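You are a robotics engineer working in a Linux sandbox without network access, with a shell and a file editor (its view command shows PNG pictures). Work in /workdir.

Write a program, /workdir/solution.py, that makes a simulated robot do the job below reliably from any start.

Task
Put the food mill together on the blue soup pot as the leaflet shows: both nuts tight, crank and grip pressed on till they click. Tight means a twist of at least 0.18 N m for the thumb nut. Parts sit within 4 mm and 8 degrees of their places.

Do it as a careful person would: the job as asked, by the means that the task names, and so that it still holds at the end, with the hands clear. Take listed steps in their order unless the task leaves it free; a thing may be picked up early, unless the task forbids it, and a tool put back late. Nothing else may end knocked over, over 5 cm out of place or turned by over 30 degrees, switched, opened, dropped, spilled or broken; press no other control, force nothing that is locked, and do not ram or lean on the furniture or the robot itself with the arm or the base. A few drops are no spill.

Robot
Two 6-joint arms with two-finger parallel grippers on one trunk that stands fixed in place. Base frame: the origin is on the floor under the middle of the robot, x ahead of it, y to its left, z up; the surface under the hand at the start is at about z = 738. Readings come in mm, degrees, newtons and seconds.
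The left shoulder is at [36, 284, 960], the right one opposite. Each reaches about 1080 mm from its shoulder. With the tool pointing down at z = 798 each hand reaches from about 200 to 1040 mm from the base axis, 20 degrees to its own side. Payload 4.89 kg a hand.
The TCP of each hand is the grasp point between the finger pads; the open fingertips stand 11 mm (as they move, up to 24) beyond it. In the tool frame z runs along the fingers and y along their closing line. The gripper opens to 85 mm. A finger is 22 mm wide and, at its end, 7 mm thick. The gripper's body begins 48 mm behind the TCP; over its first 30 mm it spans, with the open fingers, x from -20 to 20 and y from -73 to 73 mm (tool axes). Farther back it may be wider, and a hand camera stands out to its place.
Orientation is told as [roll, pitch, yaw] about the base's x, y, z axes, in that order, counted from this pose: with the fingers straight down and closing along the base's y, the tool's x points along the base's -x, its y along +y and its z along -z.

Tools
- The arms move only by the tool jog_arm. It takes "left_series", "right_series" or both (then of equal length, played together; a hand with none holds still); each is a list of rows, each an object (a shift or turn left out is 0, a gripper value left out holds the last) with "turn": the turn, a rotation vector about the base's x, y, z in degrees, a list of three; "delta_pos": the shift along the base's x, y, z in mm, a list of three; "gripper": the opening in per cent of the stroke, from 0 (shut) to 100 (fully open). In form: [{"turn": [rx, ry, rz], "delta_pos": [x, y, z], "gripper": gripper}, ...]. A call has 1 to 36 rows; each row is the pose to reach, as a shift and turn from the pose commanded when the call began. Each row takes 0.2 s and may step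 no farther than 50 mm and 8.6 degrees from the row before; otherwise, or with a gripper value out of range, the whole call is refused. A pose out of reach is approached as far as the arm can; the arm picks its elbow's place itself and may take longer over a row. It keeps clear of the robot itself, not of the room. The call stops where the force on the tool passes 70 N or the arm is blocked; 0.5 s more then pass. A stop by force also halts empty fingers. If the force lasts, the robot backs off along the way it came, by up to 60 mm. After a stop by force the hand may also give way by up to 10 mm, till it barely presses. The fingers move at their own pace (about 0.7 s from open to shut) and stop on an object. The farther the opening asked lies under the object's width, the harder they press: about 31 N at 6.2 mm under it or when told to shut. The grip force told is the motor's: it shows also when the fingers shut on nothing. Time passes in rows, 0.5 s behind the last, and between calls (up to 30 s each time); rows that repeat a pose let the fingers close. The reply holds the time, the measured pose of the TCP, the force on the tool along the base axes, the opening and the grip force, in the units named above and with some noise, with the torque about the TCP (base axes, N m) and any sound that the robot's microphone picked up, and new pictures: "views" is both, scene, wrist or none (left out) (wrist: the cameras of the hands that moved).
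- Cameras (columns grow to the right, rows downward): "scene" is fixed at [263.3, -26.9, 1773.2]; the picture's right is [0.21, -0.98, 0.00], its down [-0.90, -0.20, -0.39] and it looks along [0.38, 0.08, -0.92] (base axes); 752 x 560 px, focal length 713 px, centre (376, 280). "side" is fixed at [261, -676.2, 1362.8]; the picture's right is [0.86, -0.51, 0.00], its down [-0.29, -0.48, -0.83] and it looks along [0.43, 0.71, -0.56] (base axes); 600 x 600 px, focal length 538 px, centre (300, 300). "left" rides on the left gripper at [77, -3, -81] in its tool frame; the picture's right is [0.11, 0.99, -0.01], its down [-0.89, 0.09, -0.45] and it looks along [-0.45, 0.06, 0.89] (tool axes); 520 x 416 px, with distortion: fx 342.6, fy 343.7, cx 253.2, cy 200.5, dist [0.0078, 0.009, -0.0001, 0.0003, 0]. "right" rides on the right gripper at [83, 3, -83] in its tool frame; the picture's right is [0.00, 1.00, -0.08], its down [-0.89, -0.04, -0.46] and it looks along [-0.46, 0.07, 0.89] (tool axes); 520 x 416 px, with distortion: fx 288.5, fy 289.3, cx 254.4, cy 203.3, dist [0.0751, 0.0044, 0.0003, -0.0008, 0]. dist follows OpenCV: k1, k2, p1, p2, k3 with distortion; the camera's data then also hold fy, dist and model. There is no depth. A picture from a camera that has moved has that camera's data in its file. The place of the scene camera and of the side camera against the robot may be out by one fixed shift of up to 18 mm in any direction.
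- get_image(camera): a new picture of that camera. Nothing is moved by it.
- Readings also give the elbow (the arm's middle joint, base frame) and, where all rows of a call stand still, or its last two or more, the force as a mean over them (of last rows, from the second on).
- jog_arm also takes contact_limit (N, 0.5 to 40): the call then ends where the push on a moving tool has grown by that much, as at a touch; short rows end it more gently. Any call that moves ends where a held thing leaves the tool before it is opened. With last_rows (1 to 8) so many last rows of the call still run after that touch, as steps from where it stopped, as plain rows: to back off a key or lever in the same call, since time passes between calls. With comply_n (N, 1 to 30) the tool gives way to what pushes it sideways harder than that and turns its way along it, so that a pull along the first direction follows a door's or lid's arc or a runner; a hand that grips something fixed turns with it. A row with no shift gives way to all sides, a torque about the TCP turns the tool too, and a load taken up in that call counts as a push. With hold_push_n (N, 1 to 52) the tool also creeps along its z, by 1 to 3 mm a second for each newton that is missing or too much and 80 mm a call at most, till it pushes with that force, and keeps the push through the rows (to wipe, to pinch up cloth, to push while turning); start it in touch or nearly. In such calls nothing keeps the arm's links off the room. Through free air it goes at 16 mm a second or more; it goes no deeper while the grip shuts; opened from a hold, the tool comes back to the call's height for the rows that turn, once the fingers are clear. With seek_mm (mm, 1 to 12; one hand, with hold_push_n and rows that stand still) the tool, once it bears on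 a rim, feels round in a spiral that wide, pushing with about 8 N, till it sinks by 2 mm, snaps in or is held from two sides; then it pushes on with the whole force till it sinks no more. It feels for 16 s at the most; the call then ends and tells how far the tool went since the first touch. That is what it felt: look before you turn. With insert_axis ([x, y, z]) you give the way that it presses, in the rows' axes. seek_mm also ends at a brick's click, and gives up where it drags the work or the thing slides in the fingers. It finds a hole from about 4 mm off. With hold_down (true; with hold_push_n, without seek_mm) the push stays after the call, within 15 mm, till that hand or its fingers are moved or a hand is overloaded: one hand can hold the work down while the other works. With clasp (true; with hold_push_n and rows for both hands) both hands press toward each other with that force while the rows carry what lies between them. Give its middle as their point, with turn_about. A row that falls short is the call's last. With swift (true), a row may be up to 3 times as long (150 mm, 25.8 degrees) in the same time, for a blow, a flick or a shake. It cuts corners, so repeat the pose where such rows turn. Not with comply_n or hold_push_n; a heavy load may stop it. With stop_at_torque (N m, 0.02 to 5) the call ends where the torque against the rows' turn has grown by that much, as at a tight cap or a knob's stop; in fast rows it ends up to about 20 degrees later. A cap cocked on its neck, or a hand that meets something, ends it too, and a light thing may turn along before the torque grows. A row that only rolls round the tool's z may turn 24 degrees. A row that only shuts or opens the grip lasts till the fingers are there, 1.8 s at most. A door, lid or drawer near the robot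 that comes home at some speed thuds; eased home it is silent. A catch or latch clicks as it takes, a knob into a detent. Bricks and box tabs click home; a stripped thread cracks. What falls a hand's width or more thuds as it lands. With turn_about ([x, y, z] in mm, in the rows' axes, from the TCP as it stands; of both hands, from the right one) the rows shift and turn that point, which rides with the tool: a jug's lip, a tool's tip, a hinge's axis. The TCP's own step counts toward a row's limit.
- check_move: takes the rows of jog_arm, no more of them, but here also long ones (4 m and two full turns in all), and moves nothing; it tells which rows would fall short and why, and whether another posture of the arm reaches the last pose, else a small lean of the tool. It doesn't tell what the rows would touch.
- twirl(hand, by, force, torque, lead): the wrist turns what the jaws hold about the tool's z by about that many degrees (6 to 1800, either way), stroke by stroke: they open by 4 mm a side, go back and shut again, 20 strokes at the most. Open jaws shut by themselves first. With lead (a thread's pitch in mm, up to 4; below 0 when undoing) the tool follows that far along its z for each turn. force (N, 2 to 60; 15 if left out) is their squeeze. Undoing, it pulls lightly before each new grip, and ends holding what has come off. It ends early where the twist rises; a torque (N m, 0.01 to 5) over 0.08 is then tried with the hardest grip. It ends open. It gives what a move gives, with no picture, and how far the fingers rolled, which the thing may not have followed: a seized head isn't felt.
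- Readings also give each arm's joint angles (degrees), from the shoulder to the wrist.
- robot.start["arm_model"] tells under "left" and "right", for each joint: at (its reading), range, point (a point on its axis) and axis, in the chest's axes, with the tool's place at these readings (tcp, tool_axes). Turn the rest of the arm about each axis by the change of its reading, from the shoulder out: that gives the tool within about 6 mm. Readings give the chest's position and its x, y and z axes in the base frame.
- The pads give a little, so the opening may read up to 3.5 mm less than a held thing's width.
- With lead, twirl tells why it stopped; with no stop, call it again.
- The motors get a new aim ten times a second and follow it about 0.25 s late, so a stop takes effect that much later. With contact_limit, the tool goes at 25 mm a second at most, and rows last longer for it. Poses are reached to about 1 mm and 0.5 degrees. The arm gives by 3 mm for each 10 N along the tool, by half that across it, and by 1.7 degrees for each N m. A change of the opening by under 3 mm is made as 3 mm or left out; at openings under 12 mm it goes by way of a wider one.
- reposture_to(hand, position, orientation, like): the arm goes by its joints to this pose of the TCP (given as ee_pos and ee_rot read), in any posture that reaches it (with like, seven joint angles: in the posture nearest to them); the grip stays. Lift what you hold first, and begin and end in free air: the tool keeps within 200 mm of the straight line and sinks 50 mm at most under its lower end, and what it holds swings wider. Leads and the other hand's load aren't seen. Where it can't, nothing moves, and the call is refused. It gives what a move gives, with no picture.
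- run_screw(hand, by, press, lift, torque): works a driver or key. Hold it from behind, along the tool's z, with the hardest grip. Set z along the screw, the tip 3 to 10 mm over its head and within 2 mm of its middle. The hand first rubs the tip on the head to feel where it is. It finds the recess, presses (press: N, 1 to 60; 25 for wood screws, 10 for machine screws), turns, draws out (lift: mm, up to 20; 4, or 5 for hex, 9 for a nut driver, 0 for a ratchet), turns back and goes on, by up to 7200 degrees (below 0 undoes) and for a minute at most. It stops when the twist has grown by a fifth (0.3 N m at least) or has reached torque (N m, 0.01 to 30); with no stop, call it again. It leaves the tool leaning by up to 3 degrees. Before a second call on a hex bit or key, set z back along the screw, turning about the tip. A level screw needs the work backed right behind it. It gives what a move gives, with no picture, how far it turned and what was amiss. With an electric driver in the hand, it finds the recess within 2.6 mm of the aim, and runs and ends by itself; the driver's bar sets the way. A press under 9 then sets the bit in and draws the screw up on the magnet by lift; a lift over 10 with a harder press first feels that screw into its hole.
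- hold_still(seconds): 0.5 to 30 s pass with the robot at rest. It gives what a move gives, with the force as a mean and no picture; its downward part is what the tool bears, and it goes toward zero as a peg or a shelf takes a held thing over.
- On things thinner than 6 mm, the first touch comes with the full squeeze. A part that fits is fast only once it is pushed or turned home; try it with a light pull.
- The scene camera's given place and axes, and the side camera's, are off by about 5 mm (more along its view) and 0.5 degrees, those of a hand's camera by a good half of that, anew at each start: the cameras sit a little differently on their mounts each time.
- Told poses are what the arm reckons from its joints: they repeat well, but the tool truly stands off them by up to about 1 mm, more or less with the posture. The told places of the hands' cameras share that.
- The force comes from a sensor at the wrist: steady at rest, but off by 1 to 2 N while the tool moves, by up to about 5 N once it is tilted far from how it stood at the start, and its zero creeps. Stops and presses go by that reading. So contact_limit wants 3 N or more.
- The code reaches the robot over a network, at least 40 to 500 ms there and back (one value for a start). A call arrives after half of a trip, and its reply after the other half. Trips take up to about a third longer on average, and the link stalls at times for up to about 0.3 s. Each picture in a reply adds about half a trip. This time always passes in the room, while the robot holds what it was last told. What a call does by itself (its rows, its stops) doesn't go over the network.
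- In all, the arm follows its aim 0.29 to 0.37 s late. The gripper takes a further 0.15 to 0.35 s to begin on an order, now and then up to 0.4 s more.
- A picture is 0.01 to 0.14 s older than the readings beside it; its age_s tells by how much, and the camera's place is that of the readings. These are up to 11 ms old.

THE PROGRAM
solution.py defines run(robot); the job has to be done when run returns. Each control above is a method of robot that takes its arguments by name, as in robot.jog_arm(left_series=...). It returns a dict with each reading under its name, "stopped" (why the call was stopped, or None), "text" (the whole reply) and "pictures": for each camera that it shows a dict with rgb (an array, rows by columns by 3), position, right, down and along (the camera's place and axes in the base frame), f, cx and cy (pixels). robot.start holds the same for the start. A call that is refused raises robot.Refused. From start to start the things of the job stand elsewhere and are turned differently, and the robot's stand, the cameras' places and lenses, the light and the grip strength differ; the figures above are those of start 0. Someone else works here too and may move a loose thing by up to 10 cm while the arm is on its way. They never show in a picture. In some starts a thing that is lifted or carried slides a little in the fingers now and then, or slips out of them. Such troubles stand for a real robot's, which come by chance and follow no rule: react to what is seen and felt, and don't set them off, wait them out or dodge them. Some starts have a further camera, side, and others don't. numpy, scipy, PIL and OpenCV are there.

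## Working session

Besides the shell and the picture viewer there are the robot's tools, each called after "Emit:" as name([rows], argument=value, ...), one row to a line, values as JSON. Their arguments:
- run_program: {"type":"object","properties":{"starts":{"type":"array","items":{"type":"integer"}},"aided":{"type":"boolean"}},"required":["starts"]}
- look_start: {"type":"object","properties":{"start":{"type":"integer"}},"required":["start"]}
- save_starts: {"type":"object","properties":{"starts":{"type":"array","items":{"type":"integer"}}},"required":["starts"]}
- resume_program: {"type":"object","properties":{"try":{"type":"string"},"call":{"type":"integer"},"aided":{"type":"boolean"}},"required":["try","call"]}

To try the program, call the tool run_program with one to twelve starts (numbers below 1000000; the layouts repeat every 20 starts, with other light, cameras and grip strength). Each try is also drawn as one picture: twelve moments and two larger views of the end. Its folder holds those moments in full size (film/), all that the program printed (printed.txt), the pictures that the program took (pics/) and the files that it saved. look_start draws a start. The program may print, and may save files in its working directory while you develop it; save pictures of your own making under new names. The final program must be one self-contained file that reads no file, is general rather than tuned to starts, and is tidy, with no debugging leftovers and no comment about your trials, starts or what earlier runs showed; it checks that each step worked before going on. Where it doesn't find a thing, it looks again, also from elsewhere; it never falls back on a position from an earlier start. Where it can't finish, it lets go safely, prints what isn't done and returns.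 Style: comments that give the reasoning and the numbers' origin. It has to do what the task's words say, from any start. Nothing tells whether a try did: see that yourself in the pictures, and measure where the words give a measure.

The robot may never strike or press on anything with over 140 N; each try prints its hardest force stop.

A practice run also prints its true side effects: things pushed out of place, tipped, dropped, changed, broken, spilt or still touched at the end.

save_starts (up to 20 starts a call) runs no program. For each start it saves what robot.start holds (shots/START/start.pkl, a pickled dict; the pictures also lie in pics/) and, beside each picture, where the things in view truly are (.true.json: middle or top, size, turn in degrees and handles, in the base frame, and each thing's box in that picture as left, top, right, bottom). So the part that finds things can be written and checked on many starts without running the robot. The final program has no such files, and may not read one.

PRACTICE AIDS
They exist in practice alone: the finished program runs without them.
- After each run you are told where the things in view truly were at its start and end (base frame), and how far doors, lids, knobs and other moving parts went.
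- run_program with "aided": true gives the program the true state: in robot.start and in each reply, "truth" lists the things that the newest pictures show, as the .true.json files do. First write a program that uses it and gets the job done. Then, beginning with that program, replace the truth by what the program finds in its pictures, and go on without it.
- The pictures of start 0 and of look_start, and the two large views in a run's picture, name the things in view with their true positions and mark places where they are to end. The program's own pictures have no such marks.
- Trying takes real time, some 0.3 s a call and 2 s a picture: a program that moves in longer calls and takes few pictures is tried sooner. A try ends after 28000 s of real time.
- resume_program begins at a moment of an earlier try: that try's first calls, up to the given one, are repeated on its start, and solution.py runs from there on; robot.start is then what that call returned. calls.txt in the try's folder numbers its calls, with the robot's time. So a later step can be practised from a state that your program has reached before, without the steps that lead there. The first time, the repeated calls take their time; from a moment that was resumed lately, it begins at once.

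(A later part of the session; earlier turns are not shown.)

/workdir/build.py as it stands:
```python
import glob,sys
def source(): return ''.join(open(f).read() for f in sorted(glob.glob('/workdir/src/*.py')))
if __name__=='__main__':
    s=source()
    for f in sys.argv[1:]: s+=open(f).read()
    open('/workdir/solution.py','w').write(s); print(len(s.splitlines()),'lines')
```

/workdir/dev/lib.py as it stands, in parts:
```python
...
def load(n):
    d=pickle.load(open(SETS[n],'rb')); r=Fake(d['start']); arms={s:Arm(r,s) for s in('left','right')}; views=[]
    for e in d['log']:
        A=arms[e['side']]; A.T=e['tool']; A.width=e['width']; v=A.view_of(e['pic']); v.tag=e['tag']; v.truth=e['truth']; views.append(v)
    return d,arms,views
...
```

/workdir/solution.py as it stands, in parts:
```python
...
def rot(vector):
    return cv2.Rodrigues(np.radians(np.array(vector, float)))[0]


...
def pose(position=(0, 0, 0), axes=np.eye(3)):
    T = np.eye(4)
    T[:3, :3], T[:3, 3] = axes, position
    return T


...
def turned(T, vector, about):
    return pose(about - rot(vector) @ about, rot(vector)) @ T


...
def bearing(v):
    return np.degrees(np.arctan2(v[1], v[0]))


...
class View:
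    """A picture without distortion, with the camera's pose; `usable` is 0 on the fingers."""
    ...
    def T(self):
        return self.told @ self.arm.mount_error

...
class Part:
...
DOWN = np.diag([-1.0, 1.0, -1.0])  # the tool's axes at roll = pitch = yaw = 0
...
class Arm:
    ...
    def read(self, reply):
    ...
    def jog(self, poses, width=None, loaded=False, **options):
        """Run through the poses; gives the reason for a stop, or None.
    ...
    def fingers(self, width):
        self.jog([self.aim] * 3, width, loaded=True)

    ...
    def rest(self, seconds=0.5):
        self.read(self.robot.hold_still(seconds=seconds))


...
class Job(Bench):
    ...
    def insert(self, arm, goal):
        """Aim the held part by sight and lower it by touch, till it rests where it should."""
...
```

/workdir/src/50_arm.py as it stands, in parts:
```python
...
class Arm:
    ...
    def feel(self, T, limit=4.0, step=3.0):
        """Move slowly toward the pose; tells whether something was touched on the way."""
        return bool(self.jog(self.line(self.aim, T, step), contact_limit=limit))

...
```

```bash
cd /workdir
cut -c1-210 runs/011_start9/log.txt | grep -v "^    search\|^LOCATE\|^TAKE\|^CONFIRM\|contact_limit': 5} ->   pos" | sed 's/jog_arm //; s/contact_limit/cl/' | awk '!/twirl/ || ++n%6==1 || /twist/'
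```

```text
CALIBRATE #19 t=0 cpu=7 left pot[671.5  -6.3 739.2] y-165.6 t0.0
    calib pot[673.4  -8.4 737.3] y-166.1 t0.1 s 1.0092 [-1.1  1.4  3.5] 0.83
CALIBRATE #34 t=70 cpu=7 right pot[673.4  -8.4 737.3] y-166.1 t0.1
    calib pot[673.3  -7.8 737.8] y-166.0 t0.1 s 1.0090 [-0.8 -0.8  0.3] 0.88
MOUNT #48 t=0 cpu=30 hopper
    follow #51 pot True d [-2.7 -0.  -0. ] [ 0.  -0.  -0.9] 0.83/0.16
    inspect hopper[730.  254.6 747. ] y136.2 t0.2 0.81
    plan left cost 4 lean 18
    follow #57 hopper True d [-0.4 -0.1 -0. ] [ 0.  -0.1 -0. ] 0.90/0.79
    held #62 hopper shift [0.2 2.5 1.3] turn [-3.5 -0.   0. ] sup 0.81/0.55
INSERT #62 t=0 cpu=33 left
    held #64 hopper shift [-0.5 -0.3 -0.2] turn [-0.  -0.1 -0.1] sup 0.77/0.55
    held #66 hopper shift [ 0.4  0.2 -0.2] turn [-0.2  0.1 -0.2] sup 0.74/0.55
    follow #66 pot True d [ 3.  -0.2 -0.1] [-0. -0. -1.] 0.87/0.36 0.85/0.39
    held #68 hopper shift [0.2 0.4 0. ] turn [-0.1 -0.  -0.1] sup 0.76/0.56
    follow #68 pot True d [-0.6 -0.7  0. ] [-0.  -0.  -0.5] 0.80/0.26
      #70 {'cl': 5} -> stopped in row 26 (left hand): the force on the tool changed by as muc  pos [685.4, 70.7, 848.3] F [0.6, 0.3, -0.4] w 3.7 {'stopped in row 26 (left hand)': "the force o
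    follow #78 pot True d [ 0.3 -0.1 -0. ] [-0.   0.   2.2] 0.94/0.13 0.91/0.06
    built hopper[674.   -9.1 783.5] y-168.3 t0.1 in pot hopper[-0.7  0.5 46.1] y-2.2 t0.2
The hopper is on.
MOUNT #78 t=0 cpu=34 disc
    follow #81 hopper True d [1.  2.5 0. ] [-0.  -0.   0.1] 0.84/0.24
    inspect disc[ 713.2 -191.6  748.2] y-121.9 t0.1 0.91
    plan right cost 5 lean 0
    follow #87 disc True d [ 0.1 -0.2 -0. ] [0. 0. 0.] 0.94/0.88
    held #92 disc shift [-0.4  0.1 -0.2] turn [-0.1 -0.5 -0. ] sup 0.82/0.68
INSERT #92 t=0 cpu=36 right
    held #94 disc shift [-0.7 -0.5 -0.1] turn [-0.2  0.8 -0. ] sup 0.89/0.69
    held #96 disc shift [0.1 0.3 0.1] turn [ 0.1 -0.1  0.1] sup 0.83/0.68
    follow #96 hopper True d [-1.  -1.8  0.9] [-0.1 -0.   0.1] 0.82/0.53 0.69/0.40
    held #98 disc shift [ 1.  -0.3 -0.3] turn [ 0.2 -0.2 -0. ] sup 0.92/0.69
    follow #98 hopper True d [ 0.3 -0.4  0. ] [-0.  -0.  -0.1] 0.79/0.26
      #100 {'cl': 4} -> stopped in row 10 (right hand): the force on the tool changed by as mu  pos [673.6, -8.7, 817.0] F [-0.3, 0.3, 1.2] w 13.7 {'stopped in row 10 (right hand)': "the forc
    follow #108 hopper True d [-0.1  0.3 -0.3] [ 0.  -0.  -0.1] 0.87/0.70 0.90/0.75
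    built disc[673.8  -8.3 787.7] y-108.4 t1.1 in pot disc[-0.4  0.3 49.6] y57.7 t1.0
The disc is on.
MOUNT #108 t=0 cpu=37 paddle
    inspect paddle[ 790.6 -345.5  747.3] y-13.8 t0.1 0.76
    plan right cost 2 lean 0
    follow #116 paddle True d [-0.2  0.2  0. ] [ 0.   0.1 -0.1] 0.89/1.00
    held #121 paddle shift [-0.3 -0.3  0. ] turn [0.2 0.5 1.1] sup 0.85/0.77
INSERT #121 t=0 cpu=38 right
    held #123 paddle shift [0.2 0.3 0. ] turn [ 0.1 -0.5 -0.5] sup 0.82/0.78
    held #125 paddle shift [-0.2 -0.5 -0. ] turn [0.  0.7 0.3] sup 0.81/0.78
    follow #125 hopper True d [-0.6 -0.1  0.3] [ 0.   0.1 -0.1] 0.83/0.45 0.74/0.50
    follow #125 disc True d [-0.1 -0.2  0.3] [0.3 0.9 1.3] 0.94/0.96 0.84/0.70
    held #127 paddle shift [-0.3  0.3 -0. ] turn [-0.1 -0.2  0.2] sup 0.84/0.77
    follow #127 hopper True d [ 0.6  0.1 -0.1] [0.  0.  0.2] 0.81/0.53
    follow #127 disc True d [0. 0. 0.] [0. 0. 0.] 0.87/0.29
      #129 {'cl': 4} -> stopped in row 17 (right hand): the force on the tool changed by as mu  pos [673.5, -9.0, 875.6] F [-0.6, 0.6, 0.7] w 9.6 {'stopped in row 17 (right hand)': "the force
    follow #137 hopper True d [-0.  -0.1 -0.2] [-0. -0. -0.] 0.83/0.83 0.83/0.79
    built paddle[674.6  -8.3 790.2] y14.5 t0.1 in pot paddle[-1.1  0.4 52.1] y-179.5 t0.2
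The paddle is on.
MOUNT #137 t=0 cpu=39 spring
    follow #140 hopper True d [0. 0. 0.] [0. 0. 0.] 0.00/0.00
    inspect spring[579.9 322.5 747.5] y-117.9 t0.0 0.81
    plan left cost 8 lean 0
    follow #146 spring True d [ 0.3  0.3 -0. ] [-0. -0. -0.] 0.82/1.00
    held #151 spring shift [-2.3  0.3  3.5] turn [-0.   1.2  0. ] sup 0.75/0.59
INSERT #151 t=0 cpu=41 left
    held #153 spring shift [-0.3  0.3 -0. ] turn [-0.  -2.5  0. ] sup 0.86/0.58
    held #155 spring shift [0.2 0.1 0. ] turn [-0.1 -0.  -0. ] sup 0.85/0.58
    follow #155 hopper True d [-0.5 -0.2 -0.4] [ 0.1  0.  -0. ] 0.88/0.52 0.78/0.51
    follow #155 paddle True d [-0.2  0.   0.2] [-0.1 -0.4 -2. ] 0.86/1.00 0.69/1.00
    held #157 spring shift [ 0.  -0.2  0. ] turn [0.  0.7 0. ] sup 0.76/0.59
    follow #157 hopper True d [ 0.4  0.  -0. ] [ 0.   0.  -0.2] 0.77/0.59
    follow #157 paddle True d [ 0.1 -0.1 -0. ] [-0.1  0.   0.1] 0.83/0.85
      #159 {'cl': 4} -> stopped in row 9 (left hand): the force on the tool changed by as much  pos [672.1, -7.9, 908.4] F [0.6, 0.2, 0.8] w 17.8 {'stopped in row 9 (left hand)': "the force o
      #160 {'hold_push_n': 6, 'seek_mm': 3, 'insert_axis': [0, 0, -1]} -> stopped in row 4 (left hand): it sank and bears again, or is held from  pos [673.9, -5.2, 847.6] F [1.0, -0.4, 1.1] w 17.8 {'the
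    follow #168 hopper True d [-0.1 -0.1 -0.2] [-0.  -0.   0.1] 0.84/0.82 0.75/0.78
    built spring[673.7  -5.6 815.5] y-138.0 t0.2 in pot spring[-1.1 -2.6 78.1] y28.2 t0.3
The spring is on.
MOUNT #168 t=0 cpu=42 bar
    follow #171 hopper True d [0. 0. 0.] [0. 0. 0.] 0.00/0.00
    inspect bar[ 610.8 -247.9  747.3] y111.5 t0.0 0.90
    plan right cost 3 lean 0
    follow #177 bar True d [ 0.2 -0.6  0. ] [-0.1 -0.   0.1] 0.96/0.87
    held #182 bar shift [ 0.1  0.1 -0. ] turn [ 0.   0.1 -0.1] sup 0.96/0.48
INSERT #182 t=0 cpu=43 right
    held #184 bar shift [-0.2 -0.5 -0.1] turn [0.  1.4 0.2] sup 0.87/0.48
    held #186 bar shift [-0.1  0.5 -0.1] turn [ 0.1 -0.   0.1] sup 0.90/0.47
    follow #186 hopper True d [0.1 0.8 0.7] [-0.1  0.   0.3] 0.81/0.47 0.78/0.41
    held #188 bar shift [ 0.4 -0.2 -0.6] turn [-0.  -0.7 -0.1] sup 0.92/0.46
    follow #188 hopper True d [-0.1 -0.5 -0.1] [ 0.   0.  -0.1] 0.86/0.47
      #190 {'cl': 4} ->   pos [674.3, -7.9, 895.5] F [-1.0, 0.5, -0.6] w 25.9 
      #191 {'cl': 4} ->   pos [674.1, -8.7, 890.7] F [0.0, 0.8, 0.0] w 25.9 
      #192 {'cl': 4} -> stopped in row 17 (right hand): the force on the tool changed by as mu  pos [674.7, -7.9, 868.9] F [-0.4, 0.8, 0.1] w 25.9 {'stopped in row 17 (right hand)': "the forc
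    follow #200 hopper True d [-0.2  0.1 -0.3] [ 0.  0. -0.] 0.88/0.66 0.84/0.71
    built bar[673.4  -7.4 844.6] y-168.3 t0.6 in pot bar[ -0.3  -0.4 106.8] y-2.2 t0.7
The bar is on.
MOUNT #200 t=0 cpu=45 nut
    inspect nut[ 552.4 -357.2  748. ] y7.6 t0.0 0.84
    plan right cost 1 lean 0
    follow #208 nut True d [-0.3 -0.3 -0. ] [ 0.  0. -0.] 0.90/1.00
    held #213 nut shift [-0.1  0.  -0. ] turn [ 0.   1.8 -0. ] sup 0.93/0.66
INSERT #213 t=0 cpu=46 right
    held #215 nut shift [ 0.1 -0.2 -0. ] turn [-0.   0.3  0. ] sup 0.93/0.66
    held #217 nut shift [ 0.1  0.3 -0. ] turn [ 0.  -0.2 -0. ] sup 0.90/0.66
    follow #217 hopper True d [0.3 0.4 0.4] [-0.1  0.   0.2] 0.78/0.53 0.82/0.36
    held #219 nut shift [-0.7 -0.4 -0. ] turn [-0.  -0.4  0. ] sup 0.84/0.66
    follow #219 hopper True d [ 1.1 -1.   0. ] [ 0.  0. -0.] 0.84/0.19
      #221 {'cl': 4} -> stopped in row 6 (right hand): the force on the tool changed by as muc  pos [583.9, -28.2, 889.3] F [-0.6, 0.4, 0.0] w 26.3 {'stopped in row 6 (right hand)': "the forc
SCREW_ON #221 t=492 cpu=46 right
      #222 {'hold_push_n': 4} ->   pos [585.0, -27.6, 888.9] F [-1.8, 0.8, 2.4] w 26.3 
  started -0.39999999999997726 [-1.8  0.8  2.4] [-0.1 -0.1  0. ]
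      #225 twirl {'hand': 'right', 'by': 360, 'lead': 1.0, 'torque': 0.08} ->   pos [585.5, -28.9, 886.3] F [-0.4, 0.9, -0.1] w 40.7 {'fingers rolled': 360.0, 'strokes': 4}
      #237 twirl {'hand': 'right', 'by': 360, 'lead': 1.0, 'torque': 0.08} -> the twist at the wrist rose to the torque asked for  pos [584.3, -28.2, 882.7] F [-0.2, 0.6, 0.4] w 39.6 {'fingers rolled': 182.0, '
-0.04 0.16 0.09 0.24 0.12 0.29 turns 6
    follow #254 hopper True d [ 0.5 -1.5 -0.3] [ 0.1 -0.  -1. ] 0.84/0.55 0.88/0.32
    built nut[584.3 -27.8 854.6] y-168.9 t0.3 in pot nut[ 92.4  -3.2 116.6] y-2.0 t0.3
The nut is on.
MOUNT #254 t=0 cpu=47 nut
    inspect nut[ 574.7 -301.3  747.9] y-119.5 t0.0 0.89
    plan right cost 2 lean 0
    follow #262 nut True d [-0.3 -0.1 -0. ] [ 0. -0. -0.] 0.94/1.00
    held #267 nut shift [-0.   0.1  0. ] turn [-0.  -0.6 -0. ] sup 0.93/0.70
INSERT #267 t=0 cpu=48 right
    held #269 nut shift [-0.1 -0.5 -0. ] turn [-0.  -0.4 -0. ] sup 0.90/0.71
    held #271 nut shift [ 0.3 -0.1  0. ] turn [-0.   0.7 -0. ] sup 0.92/0.71
    follow #271 hopper True d [-1.1  0.4  0. ] [-0.1 -0.   0.1] 0.83/0.45 0.72/0.33
    held #273 nut shift [-0.1  0.2  0. ] turn [-0.  -0.3 -0. ] sup 0.82/0.72
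    follow #273 hopper True d [-0.1 -0.1  0. ] [-0.  -0.  -0.2] 0.86/0.31
      #275 {'cl': 4} -> stopped in row 7 (right hand): the force on the tool changed by as muc  pos [766.3, 7.8, 888.2] F [0.9, 0.3, 0.2] w 27.4 {'stopped in row 7 (right hand)': "the force o
SCREW_ON #275 t=794 cpu=49 right
      #276 {'hold_push_n': 4} ->   pos [766.1, 7.6, 887.7] F [-0.3, 0.7, 2.9] w 27.4 
  started -0.5 [-0.3  0.7  2.9] [-0.1 -0.1  0. ]
      #289 twirl {'hand': 'right', 'by': 360, 'lead': 1.0, 'torque': 0.08} ->   pos [765.8, 6.5, 881.7] F [-0.5, 0.5, 0.4] w 39.6 {'fingers rolled': 360.0, 'strokes': 4}
      #291 twirl {'hand': 'right', 'by': 360, 'lead': 1.0, 'torque': 0.08} -> the twist at the wrist rose to the torque asked for  pos [764.8, 7.7, 880.8] F [-0.1, 0.2, 0.5] w 39.6 {'fingers rolled': 233.0, 'st
0.16 0.20 0.22 0.30 turns 6
    follow #306 hopper True d [-1.7  3.7 -0.1] [ 0.1  0.  -2.8] 0.92/0.34 0.84/0.32
    built nut[765.4   6.9 854.2] y-172.2 t0.2 in pot nut[-94.    4.  116.5] y-2.4 t0.4
The nut is on.
MOUNT #306 t=0 cpu=49 crank
    follow #308 hopper True d [0. 0. 0.] [0. 0. 0.] 0.56/0.11
    inspect crank[ 522.1 -145.2  747.8] y-68.1 t0.1 0.81
    plan right cost 3 lean 0
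    follow #314 crank True d [-0.2 -0.1  0. ] [ 0.   0.1 -0.2] 0.79/1.00
    held #319 crank shift [ 0.2 -0.5 -0.1] turn [-0.2 -0.2 -0.8] sup 0.85/0.81
INSERT #319 t=0 cpu=51 right
    held #321 crank shift [ 0.3 -0.1 -0.1] turn [ 0.   0.1 -0.1] sup 0.82/0.81
    held #323 crank shift [-0.7  0.2 -0.1] turn [-0.1 -0.1  0. ] sup 0.81/0.82
    follow #323 hopper True d [0.9 0.3 0.5] [0.  0.  0.1] 0.86/0.31 0.72/0.34
    follow #323 paddle True d [-1.8 -0.3  0.3] [0.4 0.4 1.7] 0.76/0.66 0.62/0.72
    held #325 crank shift [ 0.5 -0.  -0. ] turn [0.1 0.3 0.1] sup 0.84/0.81
    follow #325 hopper True d [-0.3 -0.4 -0.1] [0.1 0.  0.2] 0.87/0.51
    follow #325 paddle True d [0. 0. 0.] [0. 0. 0.] 0.67/0.35
      #327 {'cl': 4} -> stopped in row 13 (right hand): the force on the tool changed by as mu  pos [673.0, -6.6, 892.7] F [-0.3, 0.4, 0.9] w 23.7 {'stopped in row 13 (right hand)': "the forc
PRESS_HOME #330 t=1098 cpu=51 right crank[672.6  -6.6 866.2] y-171.9 t0.2
      #334 {'cl': 4} -> stopped in row 9 (right hand): the force on the tool changed by as muc  pos [672.0, -7.0, 908.8] F [-0.4, 0.6, 1.8] w 0.0 {'stopped in row 9 (right hand)': "the force 
4 9 12       #338 {} ->  snap pos [672.6, -6.7, 907.5] F [-3.2, -1.5, 14.7] w 0.0 
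14 ['snap']
    follow #344 hopper True d [ 0.1 -0.1 -0.3] [-0.  -0.  -0.3] 0.87/0.62 0.84/0.63
    built crank[673.4  -6.6 864.7] y-172.0 t0.4 in pot crank[ -0.3   0.7 126.7] y-2.2 t0.4
The crank is on.
MOUNT #344 t=0 cpu=52 grip
    follow #347 hopper True d [0. 0. 0.] [-0.  0.  0.] 0.59/0.14
    inspect grip[544.5 184.9 757.6] y-11.4 t81.0 0.79
    plan left cost 26 lean 20
    follow #353 grip True d [-0.1 -0.5  0. ] [-0.   0.  -0.1] 0.85/1.00
    held #358 grip shift [-0.1  0.1 -0. ] turn [-0.  -0.1  0. ] sup 0.80/0.80
INSERT #358 t=0 cpu=55 left
    held #360 grip shift [ 1.6 -0.2 -3.3] turn [ 0.  -0.8 -0.1] sup 0.71/0.77
    held #362 grip shift [0.3 0.1 0. ] turn [ 0.2 -0.4 -0.2] sup 0.80/0.78
    follow #362 hopper True d [-0.1  0.  -0.5] [0.1 0.  0.5] 0.79/0.41 0.82/0.41
    follow #362 crank True d [-0.6  0.1  0.1] [ 0.1 -0.  -0.5] 0.79/1.00 0.82/1.00
    held #364 grip shift [-0.3 -0.1 -0. ] turn [-0.1  0.1  0.1] sup 0.74/0.79
    follow #364 hopper True d [ 0.2 -0.2  0. ] [ 0.  -0.  -0.6] 0.75/0.48
    follow #364 crank True d [ 0.3 -0.3 -0. ] [-0.   0.1  0.2] 0.90/0.50
      #366 {'cl': 4} -> stopped in row 6 (left hand): the force on the tool changed by as much  pos [615.1, -13.8, 932.7] F [0.2, 0.7, -1.0] w 28.1 {'stopped in row 6 (left hand)': "the force
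      #367 {'hold_push_n': 6, 'seek_mm': 3, 'insert_axis': [0, 0, -1]} -> stopped in row 4 (left hand): it sank and bears again, or is held from  pos [614.2, -14.5, 920.1] F [0.1, 0.9, -0.1] w 28.1 {'th
PRESS_HOME #370 t=1187 cpu=55 left grip[616.6 -15.7 876.9] y-37.3 t0.5
      #374 {'cl': 4} -> stopped in row 8 (left hand): the force on the tool changed by as much  pos [616.1, -15.5, 939.0] F [0.2, 0.2, 0.6] w 0.0 {'stopped in row 8 (left hand)': "the force o
4 8 10       #378 {} ->  snap pos [616.1, -16.5, 937.3] F [-3.9, 1.0, 13.2] w 0.0 
14 ['snap']
    follow #384 hopper True d [ 0.6 -0.5 -0.1] [-0.  -0.   0.3] 0.80/0.65 0.85/0.44
    built grip[618.6 -16.8 872.6] y-37.0 t0.5 in pot grip[ 55.9  -0.1 135.2] y132.6 t0.5
The grip is on.
SUM done 9 calls 386 pics 112 cpu 56
```

View /workdir/runs/011_start9/film.png

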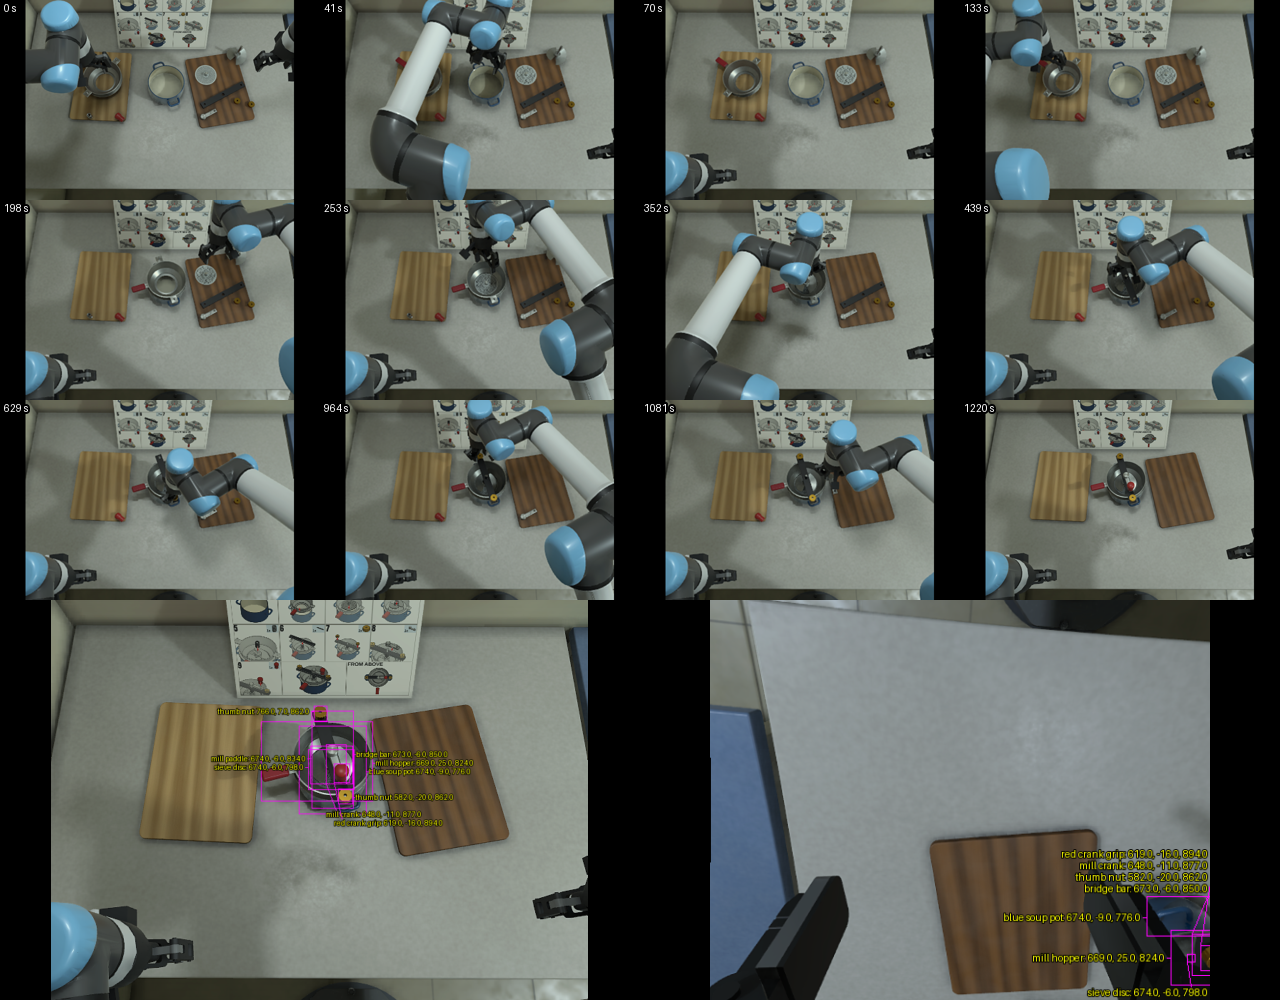

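```bash
cd /workdir && cat > dev/resume.py <<'E'
"""python3 dev/resume.py RUN STATECALL script.py : solution.py that restores the job's state and runs script's go(job)."""
import sys,pickle,base64,zlib
sys.path.insert(0,'/workdir'); from build import source
d=pickle.load(open('/workdir/runs/%s/views.pkl'%sys.argv[1],'rb')); n=int(sys.argv[2])
st=d['states'].get(n) or [v for v in d['views'] if v['call']==n][0]['state']
start={k:v for k,v in d['start'].items() if k!='pictures'}; start['pictures']={k:dict(v,rgb=None) for k,v in d['start']['pictures'].items() if k in('left','right')}
ov=[dict(v,state=None) for v in d['views'][:8]] if len(sys.argv)>4 else []
blob=base64.b85encode(zlib.compress(pickle.dumps((st,start,ov))))
open('/workdir/solution.py','w').write(source()+open('/workdir/dev/debug.py').read()+'''
def _run(robot):
    import base64,zlib
    st,start,ov=_pickle.loads(zlib.decompress(base64.b85decode(%r)))
    for p in start['pictures'].values(): p['rgb']=np.zeros((416,520,3),np.uint8)
    now=robot.start; robot.start=start; job=Job(robot); job.done=st['done']
    job.built=[Part(*a) for a in st['built']]; job.loose=[Part(*a) for a in st['loose']]
    job.room.table,job.room.walls,job.room.points=st['room']; job.room.leaflet=cKDTree(job.room.points)
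    for a,s in zip(job.arms,st['arms']):
        a.__dict__.update(s); a.held=s['held'] and Part(*s['held']); a.read(now); a.aim=a.T
    for v in ov:
        im=cv2.imdecode(v['png'],-1); job.overviews.append(View(im[...,:3].copy(),im[...,3].copy(),v['K'],v['told'],job.arms[v['side']=='right']))
    go(job)
'''%blob+open(sys.argv[3]).read())
E
cat > /tmp/x.py <<'E'
def go(job):
    arm=job.arms[1]; P=_b.print
    np.set_printoptions(precision=3)
    axis=np.array([583.9,-28.2,883.]); arm.go(pose(axis,rot(Z*bearing(axis-arm.base))@DOWN))
    def rd(n,s=.5):
        R=[]
        for i in range(n): arm.rest(s); R.append(np.r_[arm.force,arm.torque])
        return np.array(R)
    P('open',rd(8)[:,5],rd(4,3)[:,5]); arm.fingers(0); P('shut',rd(4)[:,5])
    for k in range(16):
        arm.jog([turned(arm.aim,-1.5*Z,axis)]*3,loaded=True); m=arm.torque[2]; R=rd(3)
        P(k,'yaw %.1f'%bearing(-arm.T[:3,0]),m,R[:,5],R[:,:3].mean(0).round(1))
    arm.fingers(40); P('open',rd(4)[:,5]); P(arm.robot.hold_still(seconds=.5)['text'][:900])
E
python3 dev/resume.py 011_start9 221 /tmp/x.py; sed -n 236,239p runs/011_start9/calls.txt | cut -c1-200
```

```text
236 693.6 s jog_arm
237 720.3 s twirl
238 722.8 s jog_arm
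239 724.1 s hold_still
```

Emit:
resume_program(try="011_start9", call=237, aided=true)

```text
start 9: the program ran to its end; ended at 858 s after 88 calls; force stops 0; side effects: none; picture: runs/012_start9/film.png
truly, at the start (base frame, mm): blue soup pot middle [674.0, -8.0, 776.0], turned 14.0 degrees; mill hopper middle [752.0, 278.0, 787.0], turned 136.0 degrees; sieve disc middle [713.0, -192.0, 758.0], turned -89.0 degrees; mill paddle middle [790.0, -346.0, 791.0], turned -14.0 degrees; mill spring middle [580.0, 323.0, 761.0], turned -76.0 degrees; bridge bar middle [611.0, -248.0, 753.0], turned -68.0 degrees; thumb nut middle [575.0, -301.0, 755.0], turned -55.0 degrees; thumb nut middle [552.0, -358.0, 755.0], turned 94.0 degrees; mill crank middle [532.0, -171.0, 760.0], turned -68.0 degrees; red crank grip middle [559.0, 200.0, 761.0], turned -133.0 degrees; beech board middle [721.0, 269.0, 743.0], turned -99.0 degrees; cherry board middle [646.0, -238.0, 743.0], turned -87.0 degrees
truly, at the end (base frame, mm): blue soup pot middle [674.0, -8.0, 776.0], turned 14.0 degrees; mill hopper middle [669.0, 21.0, 824.0], turned -169.0 degrees; sieve disc middle [675.0, -9.0, 798.0], turned -77.0 degrees; mill paddle middle [675.0, -9.0, 834.0], turned 12.0 degrees; mill spring middle [675.0, -8.0, 830.0], turned -97.0 degrees; bridge bar middle [674.0, -10.0, 850.0], turned 11.0 degrees; thumb nut middle [575.0, -301.0, 755.0], turned -55.0 degrees; thumb nut middle [584.0, -28.0, 862.0], turned 80.0 degrees; mill crank middle [532.0, -171.0, 760.0], turned -68.0 degrees; red crank grip middle [559.0, 200.0, 761.0], turned -134.0 degrees; cherry board middle [646.0, -238.0, 743.0], turned -87.0 degrees; beech board middle [721.0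, 269.0, 743.0], turned -99.0 degrees; food mill leaflet middle [961.0, -27.0, 866.0], turned -97.0 degrees
open [0.01 0.01 0.02 0.02 0.02 0.01 0.01 0.01] [0.01 0.02 0.02 0.01]
shut [ 0.   -0.03  0.03  0.01]
0 yaw 35.5 -0.01 [0.07 0.12 0.08] [-0.7  1.2 -0.1]
1 yaw 34.1 0.13 [ 0.02  0.12 -0.01] [-0.7  1.3 -0.2]
2 yaw 32.8 0.18 [0.12 0.09 0.1 ] [-2.5  2.1 -0. ]
3 yaw 31.3 0.21 [0.18 0.13 0.11] [-0.8  2.8 -0.1]
4 yaw 29.8 0.14 [0.12 0.11 0.1 ] [-0.4  1.6  0.3]
5 yaw 28.4 0.26 [0.16 0.12 0.11] [-2.1  2.3  0.3]
6 yaw 26.6 0.27 [0.19 0.15 0.13] [-0.3  2.5  0.4]
7 yaw 25.2 0.26 [0.21 0.16 0.14] [-0.5  3.3  0. ]
8 yaw 23.9 0.27 [0.19 0.16 0.13] [-1.1  3.3 -0.2]
9 yaw 22.2 0.26 [0.2  0.17 0.15] [-1.5  3.2 -0.7]
10 yaw 20.8 0.28 [0.18 0.15 0.13] [-2.9  3.   0.2]
11 yaw 19.0 0.25 [0.18 0.14 0.14] [-1.8  2.9 -0.4]
12 yaw 17.7 0.24 [0.18 0.15 0.14] [-0.9  2.8  0.2]
13 yaw 16.4 0.23 [0.18 0.15 0.14] [-0.6  2.8 -0.1]
14 yaw 14.5 0.21 [0.18 0.14 0.12] [-2.6  1.7  0.2]
15 yaw 13.2 0.17 [0.14 0.13 0.12] [-1.   1.7 -0.2]
open [0.02 0.02 0.02 0.02]
time_s: 858.2
left_ee_pos: [310.0, 299.4, 1070.0]
left_ee_rot: [-0.1, -0.1, -0.1]
left_ft_force: [1.1, 0.0, -0.7]
left_mean force: [0.94, 0.09, -0.68]
left_torque: [0.04, 0.19, 0.0]
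left_width: 85.1
left_finger_force: 0.1
left_joint angles: [-3.2, -36.0, 0.0, 124.8, 89.0, 89.9, -3.4]
left_elbow: [-189.1, 399.0, 1304.0]
right_ee_pos: [584.4, -27.9, 883.2]
right_ee_rot: [0.2, 0.0, 13.2]
right_ft_force: [0.1, 0.9, 0.7]
right_mean force: [0.14, 0.76, 0.65]
right_torque: [-0.14, 0.02, 0.03]
right_width: 40.0
right_finger_force: 0.0
right_joint angles: [24.9, 29.2, 0.0, 92.5, 121.7, 89.9, 11.7]
right_elbow: [245.0, -326.1, 1330.8]
chest position: [-0.1, 0.2, 959.9]
chest axes: [[1.0, 0.0, 0.0], [0.0, 1.0, 0.0], [0.0, 0.0, 1.0]]
SUM done 5 calls 88 pics 0 cpu 1
```

```bash
cd /workdir && wc -l src/*.py && cat src/10_geom.py src/20_shapes.py
```

```text
   83 src/10_geom.py
  153 src/20_shapes.py
  130 src/30_view.py
  252 src/40_parts.py
  204 src/50_arm.py
  118 src/60_room.py
   91 src/70_plan.py
  264 src/80_bench.py
  332 src/90_job.py
 1627 total
import itertools
from collections import namedtuple
from functools import cached_property

import cv2
import numpy as np
from scipy.spatial import cKDTree
from scipy.spatial.transform import Rotation

X, Y, Z = np.eye(3)


# --------------------------------------------------------------------------
# Poses are 4 x 4 matrices; lengths are in mm, angles in degrees.
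# --------------------------------------------------------------------------

def rot(vector):
    return cv2.Rodrigues(np.radians(np.array(vector, float)))[0]


def rotvec(matrix):
    return Rotation.from_matrix(matrix).as_rotvec(degrees=True)


def pose(position=(0, 0, 0), axes=np.eye(3)):
    T = np.eye(4)
    T[:3, :3], T[:3, 3] = axes, position
    return T


def inv(T):
    return pose(-T[:3, :3].T @ T[:3, 3], T[:3, :3].T)


def apply(T, points):
    return np.asarray(points, float) @ T[:3, :3].T + T[:3, 3]


def shifted(T, by):
    return pose(by) @ T


def turned(T, vector, about):
    return pose(about - rot(vector) @ about, rot(vector)) @ T


def norm(v):
    return np.sqrt(np.einsum('...i,...i', v, v))


def unit(v):
    return v / (norm(v)[..., None] + 1e-12)


def wrap(angle, period=360):
    return (angle + period / 2) % period - period / 2


def bearing(v):
    return np.degrees(np.arctan2(v[1], v[0]))


def angle_between(a, b):
    return np.degrees(np.arctan2(norm(np.cross(a, b)), a @ b))


def swing(a, b):
    """The shortest turn that takes the direction a to b."""
    return unit(np.cross(a, b)) * angle_between(a, b)


def upright(position, yaw=0.0):
    return pose(position, rot(Z * yaw))


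def between(A, B, share):
    turn = rotvec(B[:3, :3] @ A[:3, :3].T)
    return pose(A[:3, 3] + share * (B[:3, 3] - A[:3, 3]), rot(share * turn) @ A[:3, :3])


def gap(A, B):
    """Distance and angle between two poses."""
    return norm(B[:3, 3] - A[:3, 3]), norm(rotvec(B[:3, :3] @ A[:3, :3].T))


# --------------------------------------------------------------------------
# Shapes. A solid is a stack of closed rings of points. The sizes were
# measured in close pictures and hold for a kit whose bar is 212 mm long; the
# kit at hand is larger or smaller by one common factor, read off the pot.
# Each part's frame has its origin on the mill's axis, in the part's foot.
# --------------------------------------------------------------------------

def lathe(profile, x=0.0, sides=32):
    a = np.arange(sides) * 2 * np.pi / sides
    return np.array([np.c_[x + r * np.cos(a), r * np.sin(a), np.full(sides, z)]
                     for r, z in profile])


def peg(radius, low, high, chamfer, x=0.0):
    return lathe([(radius, low), (radius, high - chamfer), (radius - chamfer, high), (0, high)],
                 x, sides=20)


def capped(rings):
    first, last = (np.broadcast_to(r.mean(0), r.shape) for r in (rings[0], rings[-1]))
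    return np.array([first, *rings, last])


def block(x0, x1, y0, y1, z0, z1):
    return capped([np.array([(x0, y0, z), (x1, y0, z), (x1, y1, z), (x0, y1, z)], float)
                   for z in (z0, z1)])


def pair(solid):
    return [solid, solid * [-1, -1, 1]]


def pot_handle():
    half = [(79, -22.2)] + [(89.4 + 11.6 * np.sin(a), -10.6 - 11.6 * np.cos(a))
                            for a in np.linspace(0, np.pi / 2, 5)]
    path = np.array([(x, y, 56.6) for x, y in half] + [(x, -y, 56.6) for x, y in half[::-1]])
    across = unit(np.cross(Z, np.gradient(path, axis=0)))
    a = np.arange(16)[:, None] * np.pi / 8
    return path[:, None] + 3.3 * (across[:, None] * np.cos(a) + Z * np.sin(a))


def paddle_blade():
    section = np.array([(12, 0, 0), (12, 0, 0.04), (44.6, 0, 0.04), (44.6, 0, 0)])
    return capped([section @ rot(Z * 140 * k).T + Z * 17.5 * k for k in np.linspace(0, 1, 21)])


class Mesh:
    """Quadrilateral faces, and marks every few mm along all their edges."""

    def __init__(self, *solids):
        points, faces, edges = [], [], []
        for rings in solids:
            n, m = rings.shape[:2]
            v = np.arange(n * m).reshape(n, m) + sum(map(len, points))
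            f = np.arange((n - 1) * m).reshape(n - 1, m) + sum(map(len, faces))
            w = np.roll(v, -1, 1)
            points.append(rings.reshape(-1, 3))
            faces.append(np.stack([v[:-1], w[:-1], w[1:], v[1:]], -1).reshape(-1, 4))
            edges.append(np.stack([v[1:-1], w[1:-1], f[:-1], f[1:]], -1).reshape(-1, 4))
            edges.append(np.stack([v[:-1], v[1:], f, np.roll(f, 1, 1)], -1).reshape(-1, 4))
        points, edges = np.concatenate(points), np.concatenate(edges)
        self.faces = quads = points[np.concatenate(faces)]
        spanned = np.cross(quads[:, 2] - quads[:, 0], quads[:, 3] - quads[:, 1])
        self.normals, self.areas, self.middles = unit(spanned), norm(spanned), quads.mean(1)
        self.centre = (points.min(0) + points.max(0)) / 2
        self.radius = norm(points - self.centre).max()

        spans = points[edges[:, 1]] - points[edges[:, 0]]
        counts = np.where(norm(spans) > 0.05, np.ceil(norm(spans) / 3), 0).astype(int)
        which = np.repeat(np.arange(len(edges)), counts)
        shares = np.concatenate([(np.arange(c) + 0.5) / c for c in counts if c])
        self.marks = points[edges[which, 0]] + shares[:, None] * spans[which]
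        self.tangents = unit(spans[which])
        self.lengths = norm(spans[which]) / counts[which]
        self.flanks = edges[which, 2:]
        self.sharp = self.normals[self.flanks].prod(1).sum(1) < np.cos(np.radians(28))
        self.cloud = self.marks[np.unique((self.marks / 3).round(), axis=0, return_index=True)[1]]
        self.sketches = {}

    def facing(self, eye):
        return ((eye - self.middles) * self.normals).sum(1) > 0

    def hides(self, eye, points):
        """Which points lie more than 1 mm behind a face, seen from the eye."""
        front = self.facing(eye)
        quads, normals = np.float32(self.faces[front] - eye), np.float32(self.normals[front])
        rays = np.float32(points - eye - unit(points - eye))
        hidden = rays @ normals.T < (quads.mean(1) * normals).sum(1)
        for k in range(4):
            hidden &= rays @ np.cross(quads[:, k - 1], quads[:, k]).T <= 0
        return hidden.any(1)

    def outline(self, eye):
        """The marks that show as edges: silhouettes and sharp creases."""
        a, b = self.facing(eye)[self.flanks].T
        index = np.flatnonzero((a != b) | (a & self.sharp))
        return index[~self.hides(eye, self.marks[index])]

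    def skin(self, eye, count=24):
        """Points spread evenly over what the eye sees of the surface."""
        shown = self.areas * np.maximum((unit(eye - self.middles) * self.normals).sum(1), 0)
        quads = self.faces[spread(shown, count)]
        s, t = (0.15 + 0.7 * (np.arange(count)[:, None] * k % 1) for k in (0.618, 0.414))
        return ((1 - t) * ((1 - s) * quads[:, 0] + s * quads[:, 1])
                + t * (s * quads[:, 2] + (1 - s) * quads[:, 3]))

    def sketch(self, eye):
        """A few outline marks, their tangents and skin points; shared by eyes within some 5 degrees."""
        cell = 1.3 ** round(np.log(0.14 * norm(eye - self.centre)) / np.log(1.3))
        key = tuple(((eye - self.centre) / cell).round() * cell + self.centre)
        if key not in self.sketches:
            eye = np.array(key)
            index = self.outline(eye)
            seen = self.lengths[index] * norm(np.cross(self.tangents[index], unit(eye - self.centre)))
            index = index[spread(seen, 8 * int(5 + self.radius / 10))]
            self.sketches[key] = self.marks[index], self.tangents[index], self.skin(eye)
        return self.sketches[key]


def spread(weights, count):
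    """Indices drawn at even steps through the weights."""
    total = np.cumsum(weights)
    return np.searchsorted(total, (np.arange(count) + 0.5) / count * total[-1])


STUD_X, CRANK_PIN_X = 92.2, 56.0

MESHES = {
    'pot': Mesh(lathe([(0, 0), (75, 0), (75.1, 76), (72.3, 76), (72.5, 4.6), (0, 4.6)], sides=72),
                *pair(pot_handle())),
    'hopper': Mesh(lathe([(40, 0), (52.4, 0), (52.4, 9), (69.3, 22), (69.3, 30.6), (81.4, 30.6),
                          (81.4, 31.4), (71, 31.4), (80.4, 60.2), (77.25, 60.2), (66.1, 23.5),
                          (49.2, 10.5), (49.2, 3), (40, 3), (40, 0)], sides=72),
                   *pair(block(80, 105.1, -13, 13, 57, 60.1)),
                   *pair(peg(2.8, 60.1, 78.4, 1, STUD_X)),
                   block(-11, 11, -144.5, -91.5, 46, 55),
                   block(-8.9, 8.9, -91.5, -77, 48.5, 52)),
    'disc': Mesh(lathe([(0, 0), (48, 0), (48, 2.7), (0, 2.7)], sides=60), peg(7, 2.7, 20.6, 1.5)),
    'paddle': Mesh(lathe([(0, 0), (14, 0), (14, 25.3), (0, 25.3)]), peg(5, 25.3, 86.2, 1.5),
                   *pair(paddle_blade())),
    'spring': Mesh(lathe([(6.8, 0), (8.7, 0), (8.7, 27), (6.8, 27), (6.8, 0)])),
    'bar': Mesh(block(-106.1, 106.1, -13, 13, 0, 10),
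                *[lathe([(r + 0.5, 10), (r, 10), (r, 9.96)], x, sides=20)
                  for x, r in ((-STUD_X, 3.8), (0, 5.9), (STUD_X, 3.8))]),
    'nut': Mesh(lathe([(3.1, 0), (8, 0), (8, 4), (13.1, 4), (13.1, 15), (3.1, 15), (3.1, 0)])),
    'crank': Mesh(lathe([(0, 0), (12, 0), (12, 17.3), (10, 19.6), (0, 19.6)]),
                  block(8, 65.8, -7.8, 7.8, 1.7, 8.8), peg(4, 8.8, 25.5, 1, CRANK_PIN_X)),
    'grip': Mesh(lathe([(4.4, 10), (4.4, 1.5), (5.5, 0), (10.8, 0), (10.8, 17.9), (10.6, 18),
                        (10.9, 18.1), (13.8, 24.5), (13.8, 33.5), (13.3, 35.3), (11.4, 37.1),
                        (8.2, 38.9), (4, 40), (0, 40.2)])),
}
```

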